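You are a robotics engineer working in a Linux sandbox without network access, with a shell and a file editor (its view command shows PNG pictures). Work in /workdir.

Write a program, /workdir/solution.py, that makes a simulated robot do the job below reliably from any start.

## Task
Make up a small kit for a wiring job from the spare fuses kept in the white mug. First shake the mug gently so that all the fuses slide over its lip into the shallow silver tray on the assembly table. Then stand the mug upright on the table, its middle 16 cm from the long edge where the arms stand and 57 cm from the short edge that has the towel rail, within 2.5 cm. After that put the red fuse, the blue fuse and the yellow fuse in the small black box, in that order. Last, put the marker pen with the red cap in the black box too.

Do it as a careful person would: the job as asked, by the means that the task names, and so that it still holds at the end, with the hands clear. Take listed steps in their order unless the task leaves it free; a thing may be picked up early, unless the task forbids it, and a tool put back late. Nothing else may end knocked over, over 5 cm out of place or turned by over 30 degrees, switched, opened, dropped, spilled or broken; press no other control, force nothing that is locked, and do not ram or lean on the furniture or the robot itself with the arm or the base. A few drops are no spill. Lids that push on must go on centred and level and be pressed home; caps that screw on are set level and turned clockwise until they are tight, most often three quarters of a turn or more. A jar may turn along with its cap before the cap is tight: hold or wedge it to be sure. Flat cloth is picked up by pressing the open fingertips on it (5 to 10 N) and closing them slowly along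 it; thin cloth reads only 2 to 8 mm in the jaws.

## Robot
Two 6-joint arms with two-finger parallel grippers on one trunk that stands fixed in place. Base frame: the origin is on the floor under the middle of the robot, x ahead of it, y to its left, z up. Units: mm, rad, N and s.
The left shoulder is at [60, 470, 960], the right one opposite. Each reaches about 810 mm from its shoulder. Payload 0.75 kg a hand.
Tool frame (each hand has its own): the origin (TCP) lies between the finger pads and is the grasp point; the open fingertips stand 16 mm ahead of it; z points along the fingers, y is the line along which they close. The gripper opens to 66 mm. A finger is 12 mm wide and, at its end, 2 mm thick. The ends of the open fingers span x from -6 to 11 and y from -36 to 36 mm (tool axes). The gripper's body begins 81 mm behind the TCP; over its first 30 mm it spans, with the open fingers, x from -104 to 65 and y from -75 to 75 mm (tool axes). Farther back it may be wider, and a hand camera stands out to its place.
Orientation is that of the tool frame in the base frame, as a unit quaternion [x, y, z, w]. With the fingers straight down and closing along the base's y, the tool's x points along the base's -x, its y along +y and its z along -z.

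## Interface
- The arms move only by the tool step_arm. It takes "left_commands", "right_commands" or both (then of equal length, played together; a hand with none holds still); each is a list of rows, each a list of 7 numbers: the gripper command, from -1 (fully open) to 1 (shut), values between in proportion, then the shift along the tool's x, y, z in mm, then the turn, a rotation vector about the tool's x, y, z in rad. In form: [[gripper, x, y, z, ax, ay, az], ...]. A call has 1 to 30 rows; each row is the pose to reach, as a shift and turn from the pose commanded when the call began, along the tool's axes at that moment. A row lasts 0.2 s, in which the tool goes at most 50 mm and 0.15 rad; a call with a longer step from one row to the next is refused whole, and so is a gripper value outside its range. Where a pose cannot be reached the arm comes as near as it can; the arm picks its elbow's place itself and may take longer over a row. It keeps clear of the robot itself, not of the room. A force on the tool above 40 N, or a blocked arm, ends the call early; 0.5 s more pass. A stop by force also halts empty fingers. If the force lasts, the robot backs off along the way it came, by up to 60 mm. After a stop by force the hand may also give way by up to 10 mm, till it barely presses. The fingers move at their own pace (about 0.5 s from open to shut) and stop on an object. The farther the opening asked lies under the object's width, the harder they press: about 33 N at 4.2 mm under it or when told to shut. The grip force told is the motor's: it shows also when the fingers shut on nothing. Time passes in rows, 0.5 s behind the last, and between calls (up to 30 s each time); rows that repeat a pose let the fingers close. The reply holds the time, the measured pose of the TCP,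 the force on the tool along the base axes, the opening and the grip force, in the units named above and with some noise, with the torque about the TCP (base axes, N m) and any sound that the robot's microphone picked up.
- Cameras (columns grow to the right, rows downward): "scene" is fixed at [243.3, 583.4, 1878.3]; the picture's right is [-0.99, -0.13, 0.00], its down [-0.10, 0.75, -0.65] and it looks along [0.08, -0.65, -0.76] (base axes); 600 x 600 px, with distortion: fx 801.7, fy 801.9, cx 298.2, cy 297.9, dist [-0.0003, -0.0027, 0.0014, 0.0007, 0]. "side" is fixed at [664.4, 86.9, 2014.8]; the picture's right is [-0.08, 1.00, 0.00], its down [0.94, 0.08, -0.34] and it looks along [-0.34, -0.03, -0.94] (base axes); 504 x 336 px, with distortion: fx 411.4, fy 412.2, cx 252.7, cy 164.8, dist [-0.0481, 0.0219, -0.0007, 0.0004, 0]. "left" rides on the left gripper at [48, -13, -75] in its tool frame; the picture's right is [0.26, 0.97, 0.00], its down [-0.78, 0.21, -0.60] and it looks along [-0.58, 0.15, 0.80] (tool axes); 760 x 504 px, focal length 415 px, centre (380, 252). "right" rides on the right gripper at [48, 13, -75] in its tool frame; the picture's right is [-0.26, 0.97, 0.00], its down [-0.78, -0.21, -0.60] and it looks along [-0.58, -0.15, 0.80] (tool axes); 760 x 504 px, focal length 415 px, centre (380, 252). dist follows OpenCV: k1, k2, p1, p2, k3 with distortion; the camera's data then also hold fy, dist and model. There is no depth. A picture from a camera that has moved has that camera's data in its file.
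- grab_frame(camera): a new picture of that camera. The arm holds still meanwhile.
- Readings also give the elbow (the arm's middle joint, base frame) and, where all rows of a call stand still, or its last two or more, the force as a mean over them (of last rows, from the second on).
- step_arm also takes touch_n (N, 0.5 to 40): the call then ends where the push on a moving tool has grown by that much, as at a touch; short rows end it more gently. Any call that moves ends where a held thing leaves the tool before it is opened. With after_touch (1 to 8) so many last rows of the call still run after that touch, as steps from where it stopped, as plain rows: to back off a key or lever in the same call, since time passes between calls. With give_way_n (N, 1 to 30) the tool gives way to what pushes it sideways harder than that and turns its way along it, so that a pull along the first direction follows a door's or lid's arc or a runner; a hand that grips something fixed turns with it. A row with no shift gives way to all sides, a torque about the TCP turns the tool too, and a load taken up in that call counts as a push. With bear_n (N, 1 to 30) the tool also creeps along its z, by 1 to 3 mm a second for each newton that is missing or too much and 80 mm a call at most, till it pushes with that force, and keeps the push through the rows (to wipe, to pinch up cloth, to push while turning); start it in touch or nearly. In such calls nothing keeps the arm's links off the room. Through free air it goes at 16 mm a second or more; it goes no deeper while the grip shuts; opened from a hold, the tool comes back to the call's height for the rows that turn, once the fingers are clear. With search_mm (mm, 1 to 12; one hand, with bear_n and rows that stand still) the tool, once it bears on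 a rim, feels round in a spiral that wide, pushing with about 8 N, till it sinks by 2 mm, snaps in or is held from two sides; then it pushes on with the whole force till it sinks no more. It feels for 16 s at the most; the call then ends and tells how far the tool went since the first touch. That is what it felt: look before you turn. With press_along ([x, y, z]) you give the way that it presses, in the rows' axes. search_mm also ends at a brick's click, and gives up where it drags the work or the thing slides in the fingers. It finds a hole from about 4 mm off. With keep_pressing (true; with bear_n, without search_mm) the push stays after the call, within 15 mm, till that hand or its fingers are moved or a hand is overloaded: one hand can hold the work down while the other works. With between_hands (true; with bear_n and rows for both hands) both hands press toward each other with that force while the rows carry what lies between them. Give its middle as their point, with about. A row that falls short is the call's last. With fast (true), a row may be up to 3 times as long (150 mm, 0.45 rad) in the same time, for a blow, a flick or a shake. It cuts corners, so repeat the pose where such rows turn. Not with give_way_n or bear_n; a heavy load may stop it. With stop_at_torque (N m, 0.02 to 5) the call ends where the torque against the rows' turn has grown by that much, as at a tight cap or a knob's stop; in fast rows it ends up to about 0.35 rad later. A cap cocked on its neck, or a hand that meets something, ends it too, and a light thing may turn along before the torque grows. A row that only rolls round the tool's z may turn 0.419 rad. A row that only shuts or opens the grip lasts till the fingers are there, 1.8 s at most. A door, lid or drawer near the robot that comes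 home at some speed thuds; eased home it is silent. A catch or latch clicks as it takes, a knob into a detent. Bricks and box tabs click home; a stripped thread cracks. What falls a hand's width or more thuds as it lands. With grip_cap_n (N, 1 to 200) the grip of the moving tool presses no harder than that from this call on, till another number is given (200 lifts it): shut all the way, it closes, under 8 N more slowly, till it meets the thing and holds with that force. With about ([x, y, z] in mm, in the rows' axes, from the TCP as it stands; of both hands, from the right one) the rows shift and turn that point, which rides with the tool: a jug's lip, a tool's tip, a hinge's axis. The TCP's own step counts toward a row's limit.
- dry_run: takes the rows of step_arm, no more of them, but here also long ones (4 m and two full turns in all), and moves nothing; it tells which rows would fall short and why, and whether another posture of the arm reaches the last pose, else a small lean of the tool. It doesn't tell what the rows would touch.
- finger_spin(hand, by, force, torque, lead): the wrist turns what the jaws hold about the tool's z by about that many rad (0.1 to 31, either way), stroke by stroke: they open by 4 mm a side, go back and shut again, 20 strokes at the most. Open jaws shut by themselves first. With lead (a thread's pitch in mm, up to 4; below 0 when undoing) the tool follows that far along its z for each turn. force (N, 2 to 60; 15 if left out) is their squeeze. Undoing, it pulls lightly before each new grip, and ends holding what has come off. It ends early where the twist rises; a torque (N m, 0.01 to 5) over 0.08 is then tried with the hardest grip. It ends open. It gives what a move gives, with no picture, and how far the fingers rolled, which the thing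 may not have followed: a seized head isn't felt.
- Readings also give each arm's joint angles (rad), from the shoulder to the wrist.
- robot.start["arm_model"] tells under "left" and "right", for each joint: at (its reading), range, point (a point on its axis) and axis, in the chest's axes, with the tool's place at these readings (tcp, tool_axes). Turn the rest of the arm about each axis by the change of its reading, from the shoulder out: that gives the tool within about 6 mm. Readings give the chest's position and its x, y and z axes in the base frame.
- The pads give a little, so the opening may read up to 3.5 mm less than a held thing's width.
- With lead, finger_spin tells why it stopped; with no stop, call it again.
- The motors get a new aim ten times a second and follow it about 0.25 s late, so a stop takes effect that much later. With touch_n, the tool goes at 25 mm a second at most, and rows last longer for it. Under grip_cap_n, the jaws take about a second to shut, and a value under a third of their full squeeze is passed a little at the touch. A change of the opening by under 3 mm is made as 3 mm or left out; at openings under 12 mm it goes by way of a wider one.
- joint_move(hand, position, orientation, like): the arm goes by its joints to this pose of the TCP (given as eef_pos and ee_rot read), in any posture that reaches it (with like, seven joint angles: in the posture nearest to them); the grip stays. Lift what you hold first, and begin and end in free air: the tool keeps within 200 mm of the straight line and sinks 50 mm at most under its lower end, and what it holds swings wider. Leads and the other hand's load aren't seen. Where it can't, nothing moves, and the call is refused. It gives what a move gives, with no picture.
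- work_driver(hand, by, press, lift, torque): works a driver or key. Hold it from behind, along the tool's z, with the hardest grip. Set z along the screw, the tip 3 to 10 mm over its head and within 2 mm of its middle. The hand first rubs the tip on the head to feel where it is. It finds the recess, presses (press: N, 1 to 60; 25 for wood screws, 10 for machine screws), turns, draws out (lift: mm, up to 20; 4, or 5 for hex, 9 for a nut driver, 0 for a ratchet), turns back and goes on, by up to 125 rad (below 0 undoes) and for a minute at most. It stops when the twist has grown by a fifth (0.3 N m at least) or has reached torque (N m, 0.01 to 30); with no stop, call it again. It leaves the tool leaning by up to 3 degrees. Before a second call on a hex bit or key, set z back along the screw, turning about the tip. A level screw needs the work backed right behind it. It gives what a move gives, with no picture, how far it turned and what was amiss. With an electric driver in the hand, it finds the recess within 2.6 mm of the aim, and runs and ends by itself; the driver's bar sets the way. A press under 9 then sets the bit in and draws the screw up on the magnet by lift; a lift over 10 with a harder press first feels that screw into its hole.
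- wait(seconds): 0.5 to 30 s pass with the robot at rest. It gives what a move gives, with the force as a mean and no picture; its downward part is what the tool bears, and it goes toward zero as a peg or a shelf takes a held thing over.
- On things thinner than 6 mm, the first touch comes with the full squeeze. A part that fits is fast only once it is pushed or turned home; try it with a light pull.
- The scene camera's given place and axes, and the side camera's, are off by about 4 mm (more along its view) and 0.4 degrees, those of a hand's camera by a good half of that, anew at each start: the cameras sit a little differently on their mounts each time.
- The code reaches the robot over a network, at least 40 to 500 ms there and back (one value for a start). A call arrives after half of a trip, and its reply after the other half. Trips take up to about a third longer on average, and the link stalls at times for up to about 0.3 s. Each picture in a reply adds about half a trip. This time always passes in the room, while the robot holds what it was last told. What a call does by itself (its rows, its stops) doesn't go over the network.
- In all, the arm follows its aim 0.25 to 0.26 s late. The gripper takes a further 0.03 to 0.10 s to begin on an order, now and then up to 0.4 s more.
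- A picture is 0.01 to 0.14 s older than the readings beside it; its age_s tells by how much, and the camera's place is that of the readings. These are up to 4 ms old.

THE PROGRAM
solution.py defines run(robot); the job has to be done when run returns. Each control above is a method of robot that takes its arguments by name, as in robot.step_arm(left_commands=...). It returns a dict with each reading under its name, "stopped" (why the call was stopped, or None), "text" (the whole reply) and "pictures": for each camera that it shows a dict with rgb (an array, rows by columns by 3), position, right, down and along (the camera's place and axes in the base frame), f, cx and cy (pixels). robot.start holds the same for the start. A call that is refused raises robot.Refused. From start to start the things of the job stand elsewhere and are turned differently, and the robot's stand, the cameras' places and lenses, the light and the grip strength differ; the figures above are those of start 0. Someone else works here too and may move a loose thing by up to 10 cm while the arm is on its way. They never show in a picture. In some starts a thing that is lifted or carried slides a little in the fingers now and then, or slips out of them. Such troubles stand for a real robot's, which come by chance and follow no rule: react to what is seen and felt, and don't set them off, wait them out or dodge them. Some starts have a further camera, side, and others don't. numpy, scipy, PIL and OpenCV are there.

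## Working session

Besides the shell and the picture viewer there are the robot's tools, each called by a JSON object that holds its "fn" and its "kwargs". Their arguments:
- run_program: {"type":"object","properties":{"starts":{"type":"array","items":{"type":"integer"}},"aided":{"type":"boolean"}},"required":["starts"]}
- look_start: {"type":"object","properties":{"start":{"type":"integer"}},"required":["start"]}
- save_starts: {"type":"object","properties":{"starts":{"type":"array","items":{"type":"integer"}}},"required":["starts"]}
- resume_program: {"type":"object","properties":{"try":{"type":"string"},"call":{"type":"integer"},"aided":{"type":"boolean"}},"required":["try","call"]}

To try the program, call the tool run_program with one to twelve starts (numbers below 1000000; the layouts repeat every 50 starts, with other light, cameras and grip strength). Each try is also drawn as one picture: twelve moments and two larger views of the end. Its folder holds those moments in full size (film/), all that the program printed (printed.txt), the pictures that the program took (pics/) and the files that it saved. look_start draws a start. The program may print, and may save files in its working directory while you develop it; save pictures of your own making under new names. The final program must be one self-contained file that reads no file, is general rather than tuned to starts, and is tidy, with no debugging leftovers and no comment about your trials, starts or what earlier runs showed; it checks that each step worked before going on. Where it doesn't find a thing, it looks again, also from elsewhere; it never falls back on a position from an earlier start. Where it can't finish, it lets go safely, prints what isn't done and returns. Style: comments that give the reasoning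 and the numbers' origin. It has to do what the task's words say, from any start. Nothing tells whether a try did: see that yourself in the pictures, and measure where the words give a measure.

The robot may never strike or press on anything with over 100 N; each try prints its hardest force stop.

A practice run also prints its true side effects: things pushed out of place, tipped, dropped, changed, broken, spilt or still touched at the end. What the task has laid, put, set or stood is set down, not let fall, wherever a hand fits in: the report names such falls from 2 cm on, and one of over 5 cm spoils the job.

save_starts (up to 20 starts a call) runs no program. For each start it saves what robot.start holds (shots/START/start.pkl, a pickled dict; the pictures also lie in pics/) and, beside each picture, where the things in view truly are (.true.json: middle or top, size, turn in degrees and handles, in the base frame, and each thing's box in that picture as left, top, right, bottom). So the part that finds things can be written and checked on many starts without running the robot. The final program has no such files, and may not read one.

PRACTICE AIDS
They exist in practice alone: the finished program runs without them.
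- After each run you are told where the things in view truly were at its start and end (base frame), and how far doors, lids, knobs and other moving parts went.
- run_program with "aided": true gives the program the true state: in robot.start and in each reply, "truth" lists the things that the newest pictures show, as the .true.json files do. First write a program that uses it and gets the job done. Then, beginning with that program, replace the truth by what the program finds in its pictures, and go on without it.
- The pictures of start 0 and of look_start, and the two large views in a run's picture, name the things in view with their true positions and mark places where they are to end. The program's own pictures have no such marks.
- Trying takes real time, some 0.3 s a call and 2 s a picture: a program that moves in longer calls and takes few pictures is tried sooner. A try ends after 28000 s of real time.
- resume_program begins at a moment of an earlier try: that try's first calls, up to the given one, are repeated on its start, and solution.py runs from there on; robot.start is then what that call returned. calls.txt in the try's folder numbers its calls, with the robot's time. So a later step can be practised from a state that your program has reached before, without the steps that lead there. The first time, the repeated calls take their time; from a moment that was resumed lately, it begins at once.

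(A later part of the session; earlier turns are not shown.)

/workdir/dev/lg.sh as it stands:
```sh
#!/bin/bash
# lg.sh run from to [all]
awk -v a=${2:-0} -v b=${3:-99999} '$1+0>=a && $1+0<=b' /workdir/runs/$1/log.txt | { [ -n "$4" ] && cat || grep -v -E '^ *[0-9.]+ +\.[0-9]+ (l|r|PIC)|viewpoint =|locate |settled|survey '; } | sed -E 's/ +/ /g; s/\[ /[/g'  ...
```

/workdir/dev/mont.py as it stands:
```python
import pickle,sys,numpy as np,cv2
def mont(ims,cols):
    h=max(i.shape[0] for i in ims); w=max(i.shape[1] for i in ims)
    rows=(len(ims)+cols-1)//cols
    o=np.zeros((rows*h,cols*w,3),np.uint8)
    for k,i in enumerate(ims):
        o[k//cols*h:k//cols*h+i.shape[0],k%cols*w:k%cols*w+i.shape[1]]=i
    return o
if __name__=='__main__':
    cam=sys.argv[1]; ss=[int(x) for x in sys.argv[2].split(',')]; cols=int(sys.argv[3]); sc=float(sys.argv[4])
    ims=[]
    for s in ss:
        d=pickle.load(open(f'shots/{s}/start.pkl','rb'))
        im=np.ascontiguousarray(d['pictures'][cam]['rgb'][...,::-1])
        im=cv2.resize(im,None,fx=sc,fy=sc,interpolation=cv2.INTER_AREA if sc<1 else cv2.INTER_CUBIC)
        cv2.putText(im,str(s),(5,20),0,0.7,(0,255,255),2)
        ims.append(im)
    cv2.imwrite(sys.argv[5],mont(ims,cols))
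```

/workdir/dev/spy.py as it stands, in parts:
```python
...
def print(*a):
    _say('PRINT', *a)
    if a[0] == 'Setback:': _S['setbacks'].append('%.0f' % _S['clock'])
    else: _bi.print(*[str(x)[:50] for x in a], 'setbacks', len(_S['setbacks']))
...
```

```bash
cd /workdir && W=190 dev/lg.sh 017_start17 100 300 | head -120; grep -n MOVED runs/017_start*/log.txt | cut -c1-200
```

```text
 104.7 LOAD mug [516.4 -35.3 1033.1] tilt 130.0 true(last pic) {'centre': [540.0, -64.0, 1046.0], 'tilt': 125, 'yaw': 56.0}
 104.7 swing_mug [517.1 -37.6 0.8 -0.2 1.5] 12
 107.5 LOAD mug [477.4 -70.7 1030.8] tilt 84.6 true(last pic) {'centre': [540.0, -64.0, 1046.0], 'tilt': 125, 'yaw': 56.0}
 107.5 swing_mug [589.8 129.1 0.1 0. 0. ] 12
 112.6 LOAD mug [530.9 123.9 1029. ] tilt 0.5 true(last pic) {'centre': [540.0, -64.0, 1046.0], 'tilt': 125, 'yaw': 56.0}
 112.6 fuses_in tray
 115.8 #20 search tray [561.3 -15.5 913.4] h 171 tilt [-1.7 1.1] q 0.91 seen 0.81 ERR [3.3 -1.5 -6.6] yaw -4.4 ttilt 0 0.4s
 115.8 #21 find_fuse red fuse [610.5 -46.4 922.3] h 197 tilt [10.5 17.2] q 0.92 seen 1.00 ERR [9. -5. -14.2] yaw -5.5 ttilt 19 1.4s
 115.8 #22 find_fuse blue fuse [584.8 -32.1 933.4] h -7 tilt [23.7 48.9] q 0.80 seen 1.00 ERR [-4.8 -0.5 7. ] yaw 17.2 ttilt 0 1.3s
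 115.8 #23 find_fuse yellow fuse [566.7 -4.6 931.4] h 117 tilt [8.9 -12.4] q 0.79 seen 1.00 ERR [1.6 -1.2 -2.2] yaw -2.8 ttilt 14 1.7s
 115.8 fuses_in = red fuse blue fuse yellow fuse 
 115.8 TRUE fuses [([603.0, -47.0, 935.0], 22.0, 19), ([591.0, -26.0, 928.0], -114.0, 0), ([560.0, -6.0, 932.0], -60.0, 14)]
 115.8 pour = True 
 115.8 stand_mug 
 115.8 swing_mug [589.8 129.1 0.1 0. 0. ] 12
 122.6 LOAD mug [531.7 124.3 1030.2] tilt 0.7 true(last pic) {'centre': [531.0, 117.0, 1018.0], 'tilt': 12, 'yaw': -173.0}
 122.6 check_grip left _
 122.6 #24 refine mug [549.9 127.2 982.5] h -176 tilt [0.7 -0.5] q 0.71 seen 0.25 ERR [-0.9 7.9 11. ] yaw -3.2 ttilt 11 0.9s
 122.6 LOAD mug [531.1 126.1 1030.5] tilt 0.8 true(last pic) {'centre': [532.0, 117.0, 1019.0], 'tilt': 11, 'yaw': -173.0}
 140.3 press = 7.8 | off [0.6 -2.6 7.8]
 148.7 stand_mug = False 
 148.7 stand_mug 
 148.7 mug_shift 
 156.5 #25 search mug [538.7 109.6 920. ] h 154 tilt [0. 0.] q 0.76 seen 0.92 ERR [-3.5 2.6 0.5] yaw -1.4 ttilt 0 1.5s
 156.5 #26 search tray [555.3 -10.3 920. ] h -5 tilt [0. 0.] q 0.82 seen 0.83 ERR [-2.7 3.7 0. ] yaw 0.5 ttilt 0 0.8s
 165.7 MOVED mug [525.0, 115.0, 967.0] 155.0 -> [584.0, 136.0, 967.0] 153.0 0
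 165.7 #27 search mug [601.1 126.7 922.1] h 155 tilt [-0.2 1.1] q 0.76 seen 0.82 ERR [0.2 -0.7 2.6] yaw 1.8 ttilt 0 1.1s
 169.7 #28 search mug [603.5 129.6 921.7] h 151 tilt [-2.1 1.8] q 0.72 seen 0.92 ERR [2.6 2.2 2.2] yaw -1.6 ttilt 0 1.1s
 169.7 mug_shift = [3.9 -4.6 0. ] 
 169.7 stand_mug = True 
 169.7 box_up red fuse
 175.0 fuses_in box
 177.9 #29 search box [450.4 -212.9 915.1] h 144 tilt [-2. -1.3] q 0.90 seen 0.82 ERR [-0.6 -5.9 -4.4] yaw -5.4 ttilt 0 0.7s
 177.9 find_fuse red fuse None
 177.9 find_fuse blue fuse None
 177.9 find_fuse yellow fuse None
 177.9 fuses_in = 
 177.9 TRUE fuses [([603.0, -47.0, 935.0], 22.0, 19), ([591.0, -26.0, 928.0], -114.0, 0), ([560.0, -6.0, 932.0], -60.0, 14)]
 177.9 fetch_fuse red fuse
 177.9 fuses_in tray
 183.1 #30 search tray [561.9 -17.7 915.9] h 171 tilt [-0.1 1.6] q 0.88 seen 0.78 ERR [3.9 -3.7 -4.1] yaw -4.1 ttilt 0 0.5s
 183.1 #31 find_fuse red fuse [615.1 -51.1 923.8] h 201 tilt [11.4 12.1] q 0.93 seen 1.00 ERR [14.1 -9.6 -12.8] yaw -0.8 ttilt 19 1.7s
 183.1 #32 find_fuse blue fuse [602.8 -35.4 923. ] h 68 tilt [4.3 7.6] q 0.76 seen 1.00 ERR [6.3 -7.2 -4.1] yaw 2.0 ttilt 0 1.7s
 183.1 #33 find_fuse yellow fuse [569.4 -7. 930.2] h 112 tilt [-3.9 -4.3] q 0.93 seen 1.00 ERR [3.8 -3.3 -2.1] yaw -7.6 ttilt 14 1.8s
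 183.1 fuses_in = red fuse blue fuse yellow fuse 
 183.1 TRUE fuses [([603.0, -47.0, 935.0], 22.0, 19), ([591.0, -26.0, 928.0], -114.0, 0), ([560.0, -6.0, 932.0], -60.0, 14)]
 183.1 grasp = Plan(38.4 at [608.5 -62.8 937.4] h 20 p 48 open 40) 
 183.1 grasp = Plan(35.6 at [595.5 -40.1 934.4] h 75 p 40 open 40) 
 183.1 grasp = Plan(33.3 at [608.5 -62.8 937.4] h 20 p 48 open 48) 
 183.1 fingertip = Plan(36.7 at [607.9 -54. 943.4] h 22 p 40 open 0) 
 183.1 grasp = Plan(125.8 at [607. -40. 931.3] h -54 p 30 open 45) 
 183.1 grasp = Plan(57.0 at [593. -28.3 934.4] h -36 p 40 open 45) 
 183.1 grasp = Plan(33.3 at [608.5 -62.8 937.4] h 20 p 48 open 48) 
 183.1 fingertip = Plan(262.0 at [607.5 -44. 941.8] h -43 p 30 open 0) 
 183.1 take right red fuse Plan(38.4 at [608.5 -62.8 937.4] h 20 p 48 open 40)
 183.1 steer right red fuse Plan(38.4 at [608.5 -62.8 937.4] h 20 p 48 open 40) 70 30
 200.6 #34 refine red fuse [606.9 -36.2 932.5] h 200 tilt [8.6 24.5] q 0.89 seen 0.92 ERR [5.5 5.3 -4.2] yaw -2.5 ttilt 19 0.5s
 204.1 #35 refine red fuse [604.1 -37. 932.8] h 196 tilt [9.7 20.1] q 0.93 seen 1.00 ERR [2.5 4.4 -3.7] yaw -5.6 ttilt 19 0.5s
 204.1 steer = [596.5 -48.1 946.5] [] 
 211.6 press = 27.3 | off [-6.8 -5.7 25.8]
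 211.6 PRINT Setback: a finger landed beside the red fuse on something else
 211.6 recover 
 217.6 box_up red fuse
 217.6 fuses_in box
 222.2 #36 search box [451.4 -211.9 915.1] h 144 tilt [-2.4 -1.2] q 0.88 seen 0.82 ERR [0.4 -4.9 -4.4] yaw -5.0 ttilt 0 0.6s
 222.2 find_fuse red fuse None
 222.2 find_fuse blue fuse None
 222.2 find_fuse yellow fuse None
 222.2 fuses_in = 
 222.2 TRUE fuses [([603.0, -48.0, 935.0], 22.0, 19), ([590.0, -26.0, 928.0], -114.0, 0), ([559.0, -5.0, 932.0], -60.0, 15)]
 222.2 fetch_fuse red fuse
 222.2 fuses_in tray
 226.7 #37 search tray [560.6 -16.6 913.2] h 171 tilt [-1. 1.1] q 0.88 seen 0.81 ERR [2.6 -2.6 -6.8] yaw -4.4 ttilt 0 0.5s
 226.7 #38 find_fuse red fuse [610.4 -48.1 921.9] h 197 tilt [11.7 13.9] q 0.91 seen 1.00 ERR [9. -5.7 -14.7] yaw -5.4 ttilt 19 1.4s
 226.7 #39 find_fuse blue fuse [585.3 -35.5 931.2] h 170 tilt [21.2 50.4] q 0.80 seen 1.00 ERR [-6.3 -15.2 2.1] yaw 13.9 ttilt 0 1.9s
 226.7 #40 find_fuse yellow fuse [567.4 -6. 929.7] h 114 tilt [3.5 -9.9] q 0.84 seen 1.00 ERR [3. -3.3 -3.3] yaw -6.4 ttilt 15 1.8s
 226.7 fuses_in = red fuse blue fuse yellow fuse 
 226.7 TRUE fuses [([603.0, -48.0, 935.0], 22.0, 19), ([590.0, -26.0, 928.0], -114.0, 0), ([559.0, -5.0, 932.0], -60.0, 15)]
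 226.7 grasp = Plan(40.3 at [602.3 -55.8 931.3] h -179 p 51 open 40) 
 226.7 grasp = Plan(3.5 at [577.8 -38. 938.8] h 76 p 42 open 24) 
 226.7 grasp = Plan(35.8 at [600.3 -56.9 930.1] h 15 p 40 open 48) 
 226.7 fingertip = Plan(49.0 at [604.3 -52.8 941.5] h 37 p 40 open 0) 
 226.7 grasp = Plan(140.6 at [605.8 -40.6 928.7] h -58 p 30 open 45) 
 226.7 grasp = Plan(83.4 at [573.2 -35.3 936.3] h -29 p 40 open 48) 
 226.7 grasp = Plan(35.2 at [600.3 -56.9 930.1] h 15 p 40 open 48) 
 226.7 fingertip = Plan(259.5 at [602.9 -41. 940. ] h -43 p 30 open 0) 
 226.7 take right blue fuse Plan(3.5 at [577.8 -38. 938.8] h 76 p 42 open 24)
 226.7 steer right blue fuse Plan(3.5 at [577.8 -38. 938.8] h 76 p 42 open 24) 70 30
 246.1 #41 refine blue fuse [581.3 -36.2 937.1] h 199 tilt [31. 62.8] q 0.84 seen 0.93 ERR [-9.3 -14.7 5.1] yaw 43.1 ttilt 0 0.5s
 250.1 #42 refine blue fuse [579.6 -42.1 941.4] h 210 tilt [31.8 62.8] q 0.61 seen 0.93 ERR [-23.3 2.3 1.6] yaw 8.5 ttilt 19 0.6s
 250.1 PRINT Setback: the blue fuse isn't where it was
 250.1 recover 
 257.8 box_up red fuse
 257.8 fuses_in box
 262.2 #43 search box [449.6 -213.6 916.9] h 144 tilt [-1. -2.2] q 0.93 seen 0.79 ERR [-1.4 -6.6 -2.6] yaw -5.1 ttilt 0 0.7s
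 262.2 find_fuse red fuse None
 262.2 find_fuse blue fuse None
 262.2 find_fuse yellow fuse None
 262.2 fuses_in = 
 262.2 TRUE fuses [([603.0, -48.0, 935.0], 22.0, 19), ([590.0, -26.0, 928.0], -114.0, 0), ([559.0, -5.0, 932.0], -60.0, 15)]
 262.2 fetch_fuse red fuse
 262.2 fuses_in tray
 267.3 #44 search tray [562.6 -16.6 914.5] h 171 tilt [-1.6 1.4] q 0.88 seen 0.83 ERR [4.6 -2.6 -5.5] yaw -4.5 ttilt 0 0.5s
 267.3 #45 find_fuse red fuse [606. -48.2 930.7] h 201 tilt [13. 15.9] q 0.91 seen 0.99 ERR [4.9 -5.6 -6.1] yaw -0.9 ttilt 19 1.8s
 267.3 #46 find_fuse blue fuse [600.6 -33.5 922.1] h 77 tilt [8.7 20.7] q 0.82 seen 1.00 ERR [5.2 -6.3 -3.7] yaw 11.3 ttilt 0 1.8s
 267.3 #47 find_fuse yellow fuse [570.3 -6.5 929. ] h 114 tilt [2.9 -6.8] q 0.76 seen 1.00 ERR [5.8 -3.9 -3.8] yaw -6.5 ttilt 15 1.8s
 267.3 fuses_in = red fuse blue fuse yellow fuse 
 267.3 TRUE fuses [([603.0, -48.0, 935.0], 22.0, 19), ([590.0, -26.0, 928.0], -114.0, 0), ([559.0, -5.0, 932.0], -60.0, 15)]
 267.3 grasp = Plan(32.3 at [604.3 -59.1 943.6] h 27 p 45 open 40) 
 267.3 grasp = Plan(5.9 at [560.4 -9.4 941.7] h 17 p 50 open 45) 
 267.3 grasp = Plan(32.5 at [604.1 -58.6 943.8] h 19 p 47 open 40) 
 267.3 grasp = Plan(44.8 at [594.4 -36. 929.3] h 78 p 30 open 40) 
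 267.3 grasp = Plan(32.3 at [604.3 -59.1 943.6] h 27 p 45 open 48) 
 267.3 fingertip = Plan(8.1 at [598.8 -51.2 950.4] h 23 p 40 open 0) 
 267.3 grasp = Plan(109.6 at [603.7 -45.1 937.1] h -53 p 30 open 45) 
 267.3 grasp = Plan(46.2 at [559.3 -3.8 942.6] h -52 p 38 open 40) 
 267.3 grasp = Plan(32.2 at [604.3 -59.1 943.6] h 27 p 45 open 40) 
 267.3 grasp = Plan(95.0 at [587.7 -28.6 929.3] h -20 p 30 open 37) 
 267.3 grasp = Plan(32.6 at [604.1 -58.6 943.8] h 19 p 47 open 40) 
 267.3 fingertip = Plan(241.4 at [598.5 -41.1 948.8] h -43 p 30 open 0) 
runs/017_start17/log.txt:154: 165.7     MOVED mug [525.0, 115.0, 967.0] 155.0 -> [584.0, 136.0, 967.0] 153.0 0
runs/017_start17/log.txt:565: 488.9     MOVED tray [558.0, -14.0, 935.0] 175.0 -> [544.0, -40.0, 935.0] 171.0 0
runs/017_start17/log.txt:674: 570.2     MOVED tray [544.0, -40.0, 935.0] 171.0 -> [529.0, -69.0, 935.0] 168.0 0
runs/017_start17/log.txt:780: 665.9     MOVED tray [529.0, -69.0, 935.0] 168.0 -> [552.0, -70.0, 935.0] 169.0 0
runs/017_start17/log.txt:781: 665.9     MOVED pen [412.0, -21.0, 929.0] -71.0 -> [451.0, -9.0, 928.0] -81.0 36
runs/017_start17/log.txt:842: 727.4     MOVED pen [451.0, -9.0, 928.0] -81.0 -> [454.0, -13.0, 928.0] -84.0 36
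runs/017_start34/log.txt:660: 632.6     MOVED tray [565.0, 20.0, 935.0] -78.0 -> [552.0, 12.0, 935.0] -82.0 0
runs/017_start34/log.txt:757: 714.0     MOVED tray [552.0, 12.0, 935.0] -82.0 -> [554.0, 3.0, 935.0] -80.0 0
runs/017_start34/log.txt:1070:1036.5     MOVED box [581.0, -203.0, 947.0] -83.0 -> [586.0, -198.0, 947.0] -85.0 0
runs/017_start4/log.txt:153: 140.1     MOVED mug [416.0, 122.0, 967.0] 161.0 -> [343.0, 151.0, 967.0] 160.0 0
runs/017_start4/log.txt:531: 476.3     MOVED box [398.0, -315.0, 947.0] 106.0 -> [401.0, -311.0, 947.0] 106.0 0
runs/017_start7/log.txt:437: 364.2     MOVED tray [494.0, -66.0, 935.0] 66.0 -> [487.0, -71.0, 935.0] 64.0 0
runs/017_start8/log.txt:218: 231.5     MOVED tray [452.0, -1.0, 935.0] -17.0 -> [449.0, -7.0, 935.0] -21.0 0
runs/017_start8/log.txt:359: 357.8     MOVED tray [449.0, -7.0, 935.0] -21.0 -> [450.0, 0.0, 935.0] -22.0 0
```

```bash
cd /workdir && cat dev/fm.py dev/rl.py dev/t_map.py dev/lib.py; ls runs/017_start17/film runs/017_start17/pics | head -60
```

```text
import sys,cv2,numpy as np
# fm.py cols scale run n n n ... [run n ...]   (n:z = zoom x2 round the fit)
cols,sc=int(sys.argv[1]),float(sys.argv[2]); ims=[]
for a in sys.argv[3:]:
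    if 'start' in a: run=a; continue
    im=cv2.imread(f'/workdir/runs/{run}/f{int(a.split(":")[0]):03d}.jpg')
    if ':' in a:
        g=(im[...,1]>200)&(im[...,0]<90)&(im[...,2]<90); g[:30]=0; ys,xs=np.nonzero(g); c=np.clip([int(np.median(xs)),int(np.median(ys))],[190,126],[im.shape[1]-190,im.shape[0]-126]) if len(xs) else (380,252)
        top=im[:28,:400].copy(); im=cv2.resize(im[c[1]-126:c[1]+126,c[0]-190:c[0]+190],None,fx=2,fy=2,interpolation=cv2.INTER_CUBIC); im[:28,:400]=top
    ims.append(cv2.resize(im,None,fx=sc*min(1,504/im.shape[0]),fy=sc*min(1,504/im.shape[0]),interpolation=cv2.INTER_AREA))
H=max(i.shape[0] for i in ims);W=max(i.shape[1] for i in ims)
M=np.zeros((H*((len(ims)+cols-1)//cols),W*cols,3),np.uint8)
for k,i in enumerate(ims): M[k//cols*H:k//cols*H+i.shape[0],k%cols*W:k%cols*W+i.shape[1]]=i
cv2.imwrite('/workdir/v/a.png',M)
from lib import *
def fits(run):
    png=None
    for e in pickle.load(open(f'/workdir/runs/{run}/fits.pkl','rb')):
        if e['png'] is not None: png=e['png']
        e['png']=png; e['things']={n:Fit(*x) for n,x in e['things'].items()}; e['fit']=Fit(*e['fit']); e['run']=run
        yield e
def view(e):
    rgb=cv2.imdecode(e['png'],1)
    v=View(dict(rgb=rgb,position=e['eye'],right=e['axes'][0],down=e['axes'][1],along=e['axes'][2],f=e['focal'][0],fy=e['focal'][1],cx=e['middle'][0],cy=e['middle'][1]))
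    v.open=np.unpackbits(e['open'])[:v.open.size].reshape(v.open.shape).copy(); v.pivot,v.on_hand=e['pivot'],e['on_hand']; v.gaps=v.edge_gaps()
    return v
from t_plan import *
for s in eval(sys.argv[1]):
    L,Rr,th=setup(s); t=th['tray']; F=rot(t.heading*UP); out=[]
    S=sol(th)
    print('layout',s,'tray',t.place[:2],'h %.0f'%np.degrees(t.heading),'(rows: tray +y..-y; cols: tray -x..+x; digit pairs: of 6 headings, cost<8 right / either)',flush=True)
    for y in (28,14,0,-14,-28):
        row=''
        for x in (-50,-25,0,25,50):
            r=e=0
            for h in np.arange(6)*30*DEGREE:
                f=Fit(t.place+F@[x,y,8]-6*flat(h+np.pi/2),h)
                c=Planner(Rr,S).grasp('red fuse',f).cost
                r+=c<8; e+=c<8 or Planner(L,S).grasp('red fuse',f).cost<8
            row+=' %d/%d'%(r,e)
        print(row,flush=True)
import glob,sys,pickle,time,cv2,numpy as np
sys.path.insert(0,'/workdir/dev')
from data import *
from tr import load
from mont import mont
np.set_printoptions(precision=1,suppress=True,linewidth=200)
for _f in sorted(glob.glob('/workdir/src/*.py')): exec(compile(open(_f).read(),_f,'exec'))
def true_fit(T,n):
    o=T['marker pen' if n=='pen' else n]; a=np.radians(o['yaw']); c=np.array(o['centre'],float)
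    if n=='mug': c-=19*flat(a)
    return Fit(np.array([c[0],c[1],c[2] if n=='pen' else 920.]),a)
def true_corner(T):
    top=T['assembly table']['top']; return np.array([top[0]-412,top[1]+923,920.])
def canvas(view,sc=1):
    im=np.ascontiguousarray(view.rgb[...,::-1]).copy()
    cs,_=cv2.findContours(view.open,cv2.RETR_LIST,cv2.CHAIN_APPROX_SIMPLE); cv2.drawContours(im,cs,-1,(255,0,255),1)
    return im if sc==1 else cv2.resize(im,None,fx=sc,fy=sc,interpolation=cv2.INTER_CUBIC)
def draw(view,name,fit,im=None,col=(0,255,0),sc=1):
    marks=SHAPES[name]
    if im is None: im=canvas(view,sc)
    R=rot(fit.tilt)@rot(fit.heading*UP); o=fit.place if name=='pen' or name in FUSES else view.pivot+rot(fit.tilt)@(fit.place-view.pivot)
    for m in marks:
        P=o+R@m[:3];t=R@m[3:6];c=P-view.eye
        if (R@m[6:9])@c>0: continue
        s=np.cross(t,c);d=np.linalg.norm(s);s/=d;r=m[9]
        P=P+np.cross(t,s)*r*r/d+s*r*np.sqrt(max(0,1-r*r/d/d))
        if (P-view.eye)@view.axes[2]<5: continue
        a,b=(np.clip(view.pixels(np.array([P-1.5*t,P+1.5*t]))*sc-0.5,-3000,3000)*16).astype(int)
        if m[10]==0: cv2.line(im,tuple(a),tuple(b),col,1,cv2.LINE_AA,4)
        elif name not in FUSES: cv2.circle(im,tuple((a+b)//2),24,(255,128,0),-1,cv2.LINE_AA,4)
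    return im
_M={}
def view_of(e,at=None):
    p=pic(e); h=hand(e)
    if h:
        key=(e['run'],e['cam'])
        if key not in _M:
            st=[x for x in entries(e['run']) if x['cam']==e['cam'] and hand(x)[2]>60][:3]
            _M[key]=max((mount_error(pic(x),*hand(x)) for x in st),key=lambda x:x[1])[0]
        p['position']=p['position']-h[1]@_M[key]
        if at is not None:
            Q=at[1]@h[1].T; p['position']=at[0]+Q@(p['position']-h[0])
            for k in('right','down','along'): p[k]=Q@p[k]
            h=(*at,h[2])
    return View(p,h)
def fs(f,t=None):
    return (f'err {f.place-t.place} yaw {np.degrees(wrap(f.heading-t.heading)):5.1f}' if t else f'at {f.place} {np.degrees(f.heading):.0f}')+f' tilt {np.degrees(f.tilt[:2])} q {f.quality:.2f} seen {f.seen:.2f} s {f.score:.2f}'
runs/017_start17/film:
00_0s.png
01_20s.png
02_52s.png
03_80s.png
04_123s.png
05_157s.png
06_220s.png
07_298s.png
08_422s.png
09_539s.png
10_702s.png
11_768s.png

runs/017_start17/pics:
000_left.json
000_left.png
000_right.json
000_right.png
000_scene.json
000_scene.png
000_side.json
000_side.png
002_scene.json
002_scene.png
003_side.json
003_side.png
004_scene.json
004_scene.png
007_left.json
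007_left.png
009_left.json
009_left.png
012_scene.json
012_scene.png
015_left.json
015_left.png
020_left.json
020_left.png
023_left.json
023_left.png
034_left.json
034_left.png
038_right.json
038_right.png
041_right.json
041_right.png
044_right.json
044_right.png
047_right.json
047_right.png
050_right.json
050_right.png
053_right.json
053_right.png
056_right.json
056_right.png
063_right.json
063_right.png
066_left.json
```

```bash
cd /workdir && python - <<'E'
import cv2,numpy as np
ims=[cv2.imread('runs/017_start17/'+p) for p in ('pics/044_right.png','pics/053_right.png','film/08_422s.png','film/10_702s.png')]
print([i.shape for i in ims])
a=np.hstack(ims[:2]); b=np.hstack([cv2.resize(i,(760,760),interpolation=cv2.INTER_CUBIC) for i in ims[2:]])
cv2.imwrite('v/a.png',np.vstack([a,b]))
E
```

```text
[(504, 760, 3), (504, 760, 3), (400, 640, 3), (400, 640, 3)]
```

View /workdir/v/a.png

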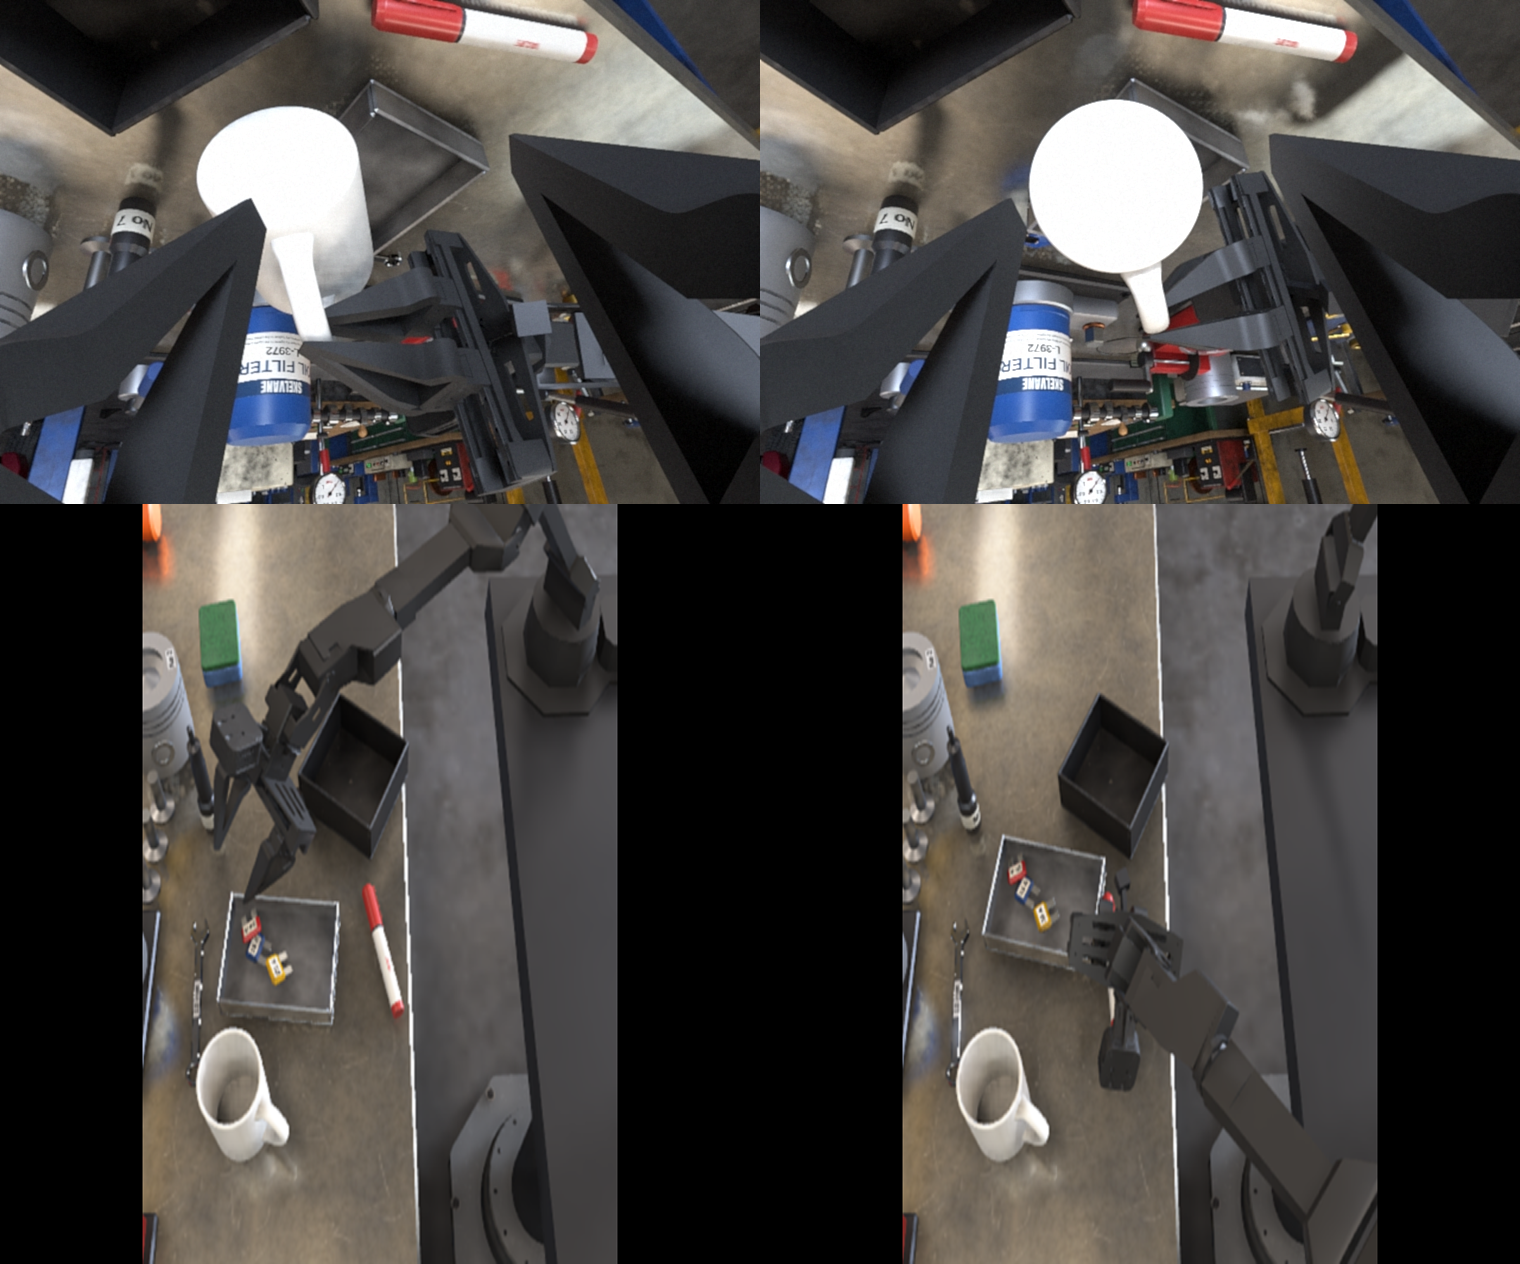

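```bash
cd /workdir && cat runs/017_start17/pics/044_right.json; grep -n -E "^ *[0-9.]+ +\.(4[0-5]) " runs/017_start17/log.txt | cut -c1-160; sed -n 40,46p runs/017_start17/calls.txt | cut -c1-300; python - <<'E'
import cv2,numpy as np
im=cv2.imread('/workdir/runs/017_start17/pics/044_right.png')[220:504,280:640]
im=cv2.resize(im,None,fx=3.5,fy=3.5,interpolation=cv2.INTER_CUBIC); im=(255*(im/255.)**0.55).astype(np.uint8)
cv2.imwrite('/workdir/v/a.png',im)
E
```

```text
{"position": [339.3, -164.7, 1145.3], "right": [-0.4702, 0.876, 0.1071], "down": [0.4922, 0.1597, 0.8556], "along": [0.7325, 0.455, -0.5063], "f": 414.9, "cx": 380.0, "cy": 252.0, "age_s": 0.052}90:  92.1   .40 PIC right
93:  98.6    .41 l 25 [ 569.7  -21.9 1082.3] F [-26.  18.  -1.] w 10.7 21.1  
95:  98.6   .42 PIC right
98: 104.7    .43 l 23 [ 541.1   -4.2 1063.6] F [ 21. -16. -11.] w 10.7 21.4  
101: 107.5    .44 l 10 [ 478.6  -63.4 1080.3] F [ -0.   4. -12.] w 10.7 20.9  
104: 112.6    .45 l 21 [ 482.7  116.1 1040.1] F [ 20. -10.  -1.] w 10.4 21.0  
40 92.4 s grab_frame
41 98.6 s step_arm
42 99.0 s grab_frame
43 104.7 s step_arm
44 107.5 s step_arm
45 112.6 s step_arm
46 115.8 s step_arm
```

View /workdir/v/a.png

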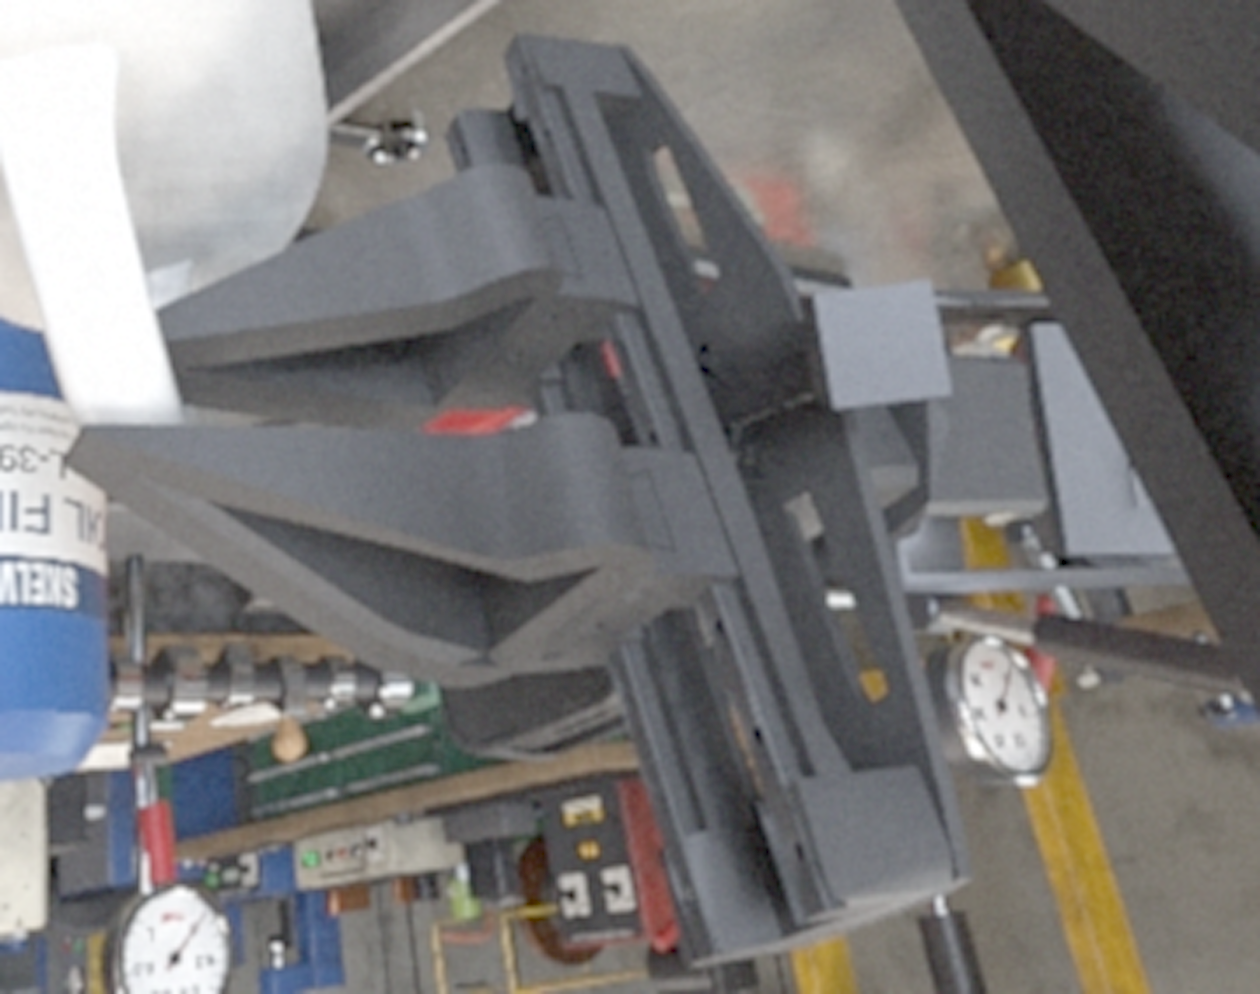

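```bash
cd /workdir && W=200 dev/lg.sh 017_start17 0 100 | head -70; W=150 dev/lg.sh 017_start17 122 150 all
```

```text
 0.0 get_bearings 
 4.5 #1 search mug [528.1 131.4 920. ] h 184 tilt [0. 0.] q 0.77 seen 0.92 ERR [-2.9 1.4 0.5] yaw 3.7 ttilt 0 1.0s
 4.5 #2 search tray [555.3 -10.2 920. ] h -5 tilt [0. 0.] q 0.88 seen 0.83 ERR [-2.7 3.8 0. ] yaw 0.4 ttilt 0 0.6s
 4.5 #3 search box [450.4 -203.7 920. ] h 149 tilt [0. 0.] q 0.87 seen 0.87 ERR [-0.6 3.3 0.5] yaw 0.1 ttilt 0 0.6s
 4.5 #4 search pen [409.8 -21.7 929. ] h 289 tilt [0. 0.] q 0.90 seen 1.00 ERR [-0.2 1.3 0. ] yaw -0.1 ttilt 0 1.1s
 12.4 #5 search corner [373.6 692.3 918.1] h -0 tilt [-0.5 -0.8] q 0.79 seen 0.83 ERR [2.6 -7.7 -1.9] yaw -0.0 ttilt 0 0.3s
 15.8 #6 refine corner [376.3 696.4 916.9] h 2 tilt [0.1 0.7] q 0.83 seen 0.59 ERR [5.3 -3.6 -3.1] yaw 1.5 ttilt 0 0.3s
 15.8 get_bearings = True 
 15.8 pour 
 15.8 mug_shift 
 20.0 #7 search mug [527.9 131.6 920. ] h 184 tilt [0. 0.] q 0.78 seen 0.92 ERR [-3.1 1.6 0.5] yaw 4.1 ttilt 0 1.5s
 20.0 #8 search tray [555.4 -10.2 920. ] h -5 tilt [0. 0.] q 0.88 seen 0.83 ERR [-2.6 3.8 0. ] yaw 0.4 ttilt 0 0.9s
 26.5 #9 search mug [529.9 132.4 919.5] h 181 tilt [-2. 0.4] q 0.74 seen 0.92 ERR [-1.1 2.4 -0. ] yaw 0.6 ttilt 0 0.8s
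 26.5 mug_shift = [15.6 -6.7 0. ] 
 26.5 take_mug [15.6 -6.7 0. ]
 26.5 handle = Plan(0.0 at [456.9 133.3 976.5] h -89 p 30 open 28) 
 26.5 steer left mug Plan(0.0 at [456.9 133.3 976.5] h -89 p 30 open 28) 80 40
 35.1 #10 refine mug [536. 135.9 924. ] h 185 tilt [-2.9 0.1] q 0.89 seen 0.42 ERR [5. 5.9 4.5] yaw 5.3 ttilt 0 0.8s
 38.9 #11 refine mug [535.3 135.3 925.3] h 185 tilt [-2.8 -0.1] q 0.88 seen 0.38 ERR [4.3 5.3 5.8] yaw 4.9 ttilt 0 0.8s
 38.9 steer = [462.4 130.8 982.3] [] 
 49.7 press = 0.9 | off [0.2 1.2 -0.2]
 55.1 check_grip left _
 55.1 #12 refine mug [530.1 136.4 972.9] h -178 tilt [-5.7 0.4] q 0.65 seen 0.25 ERR [1.2 9.1 11.4] yaw -2.2 ttilt 8 0.8s
 55.1 LOAD mug [511.1 134.7 1019.6] tilt 5.8 true(last pic) {'centre': [510.0, 126.0, 1009.0], 'tilt': 8, 'yaw': -176.0}
 55.1 LOAD mug [511.1 134.7 1019.6] tilt 5.8 true(last pic) {'centre': [510.0, 126.0, 1009.0], 'tilt': 8, 'yaw': -176.0}
 55.1 swing_mug [589.8 129.1 0.1 0. 0. ] 12
 58.6 LOAD mug [532.4 126.5 1032.9] tilt 0.5 true(last pic) {'centre': [510.0, 126.0, 1009.0], 'tilt': 8, 'yaw': -176.0}
 62.8 #13 search tray [558.7 -21.1 915.1] h -9 tilt [0.6 1.3] q 0.90 seen 0.79 ERR [0.7 -7.1 -4.9] yaw -3.5 ttilt 0 0.4s
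 62.8 pour = [] 5.8 
 62.8 post_watch []
 68.2 #14 refine tray [570.7 -28.1 908. ] h -9 tilt [0.9 0.4] q 0.87 seen 0.82 ERR [12.7 -14.1 -12. ] yaw -4.4 ttilt 0 0.2s
 68.2 post_watch = _ _ 
 68.2 swing_mug [560.6 -44.1 0.8 -0.2 1.5] 12
 74.3 LOAD mug [521.4 -80.8 1034.5] tilt 83.5 true(last pic) {'centre': [534.0, 118.0, 1023.0], 'tilt': 10, 'yaw': -172.0}
 74.3 #15 tray_stays True seen 0.33 drop 0.04 true mug [514.0, -94.0, 1029.0] 88 read [521.4 -80.8 1034.5] fuses [[491.0, -122.0, 997.0], [499.0, -101.0, 996.0]]
 74.3 swing_mug [517.1 -37.6 0.8 -0.2 1.7] 4
 79.7 LOAD mug [488.4 -62.5 1020.1] tilt 98.0 true(last pic) {'centre': [514.0, -94.0, 1029.0], 'tilt': 88, 'yaw': 145.0}
 79.7 #16 tray_stays True seen 0.12 drop 0.13 true mug [479.0, -76.0, 1017.0] 102 read [488.4 -62.5 1020.1] fuses [[461.0, -94.0, 983.0], [473.0, -75.0, 973.0]]
 79.7 swing_mug [560.6 -44.1 0.8 -0.2 1.9] 4
 86.2 LOAD mug [536.8 -60.9 1041.8] tilt 105.3 true(last pic) {'centre': [479.0, -76.0, 1017.0], 'tilt': 102, 'yaw': 69.0}
 86.2 #17 tray_stays True seen 0.41 drop 0.11 true mug [528.0, -75.0, 1039.0] 109 read [536.8 -60.9 1041.8] fuses [[518.0, -86.0, 1003.0], [530.0, -71.0, 991.0]]
 86.2 swing_mug [517.1 -37.6 0.8 -0.2 2. ] 4
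 92.1 LOAD mug [501.7 -51.3 1030.3] tilt 114.3 true(last pic) {'centre': [528.0, -75.0, 1039.0], 'tilt': 109, 'yaw': 64.0}
 92.1 #18 tray_stays True seen 0.11 drop 0.12 true mug [492.0, -66.0, 1030.0] 118 read [501.7 -51.3 1030.3] fuses [[603.0, -47.0, 935.0], [560.0, -6.0, 932.0]]
 92.1 swing_mug [560.6 -44.1 0.8 -0.2 2.1] 4
 98.6 LOAD mug [548.5 -49.9 1046.6] tilt 121.9 true(last pic) {'centre': [492.0, -66.0, 1030.0], 'tilt': 118, 'yaw': 57.0}
 98.6 #19 tray_stays True seen 0.55 drop 0.18 true mug [540.0, -64.0, 1046.0] 125 read [548.5 -49.9 1046.6] fuses [[603.0, -47.0, 935.0], [591.0, -26.0, 928.0], [560.0, -6.0, 932.0]]
 98.6 swing_mug [517.1 -37.6 0.8 -0.2 2.3] 4
 122.6 .48 l 2 [483.3 116.6 1040.5] F [20. -10. -0.] w 10.4 20.8 
 122.6 LOAD mug [531.7 124.3 1030.2] tilt 0.7 true(last pic) {'centre': [531.0, 117.0, 1018.0], 'tilt': 12, 'yaw': -173.0}
 122.6 .49 PIC left
 122.6 check_grip left _
 122.6 #24 refine mug [549.9 127.2 982.5] h -176 tilt [0.7 -0.5] q 0.71 seen 0.25 ERR [-0.9 7.9 11. ] yaw -3.2 ttilt 11 0.9s
 122.6 LOAD mug [531.1 126.1 1030.5] tilt 0.8 true(last pic) {'centre': [532.0, 117.0, 1019.0], 'tilt': 11, 'yaw': -173.0}
 126.5 .50 l 7 [484.2 116.8 1015.7] F [3. 0. 3.] w 10.4 20.5 
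 127.9 .51 l 3 [484. 115.9 1009.5] F [4. -1. 5.] w 10.4 20.8 
 129.4 .52 l 3 [483.8 115.8 1002.3] F [3. -1. 4.] w 10.4 21.3 
 130.9 .53 l 3 [483.4 116.3 996.1] F [-4. 1. 0.] w 10.4 21.0 
 132.2 .54 l 3 [484.1 115.8 994.1] F [3. -0. 8.] w 10.4 20.8 
 133.4 .55 l 2 [484.3 115.6 993.2] F [2. -0. 8.] w 10.4 21.0 
 134.7 .56 l 2 [484.2 115.8 992.6] F [-2. 1. 7.] w 10.4 21.2 
 136.3 .57 l 4 [484. 115.1 985.5] F [-4. 3. 8.] w 11.5 21.3 
 137.9 .58 l 4 [484.8 114.4 983.8] F [3. -0. 14.] w 11.5 21.1 
 139.1 .59 l 2 [485.1 114.3 983.6] F [4. 0. 16.] w 11.5 20.8 
 140.3 .60 l 2 [485.1 114.2 983.5] F [2. 1. 18.] w 11.5 21.4 
 140.3 press = 7.8 | off [0.6 -2.6 7.8]
 142.6 .61 l 6 [482.5 113. 977.7] F [-2. -0. 13.] w 14.4 4.0 
 145.3 .62 l 4 [483.2 113. 977.8] F [1. -0. -0.] w 24.8 0.2 
 148.7 .63 l 13 [475.3 184.1 1003.6] F [17. -7. -2.] w 24.8 0.1 
 148.7 stand_mug = False 
 148.7 stand_mug 
 148.7 mug_shift 
 148.7 survey mug tray
```

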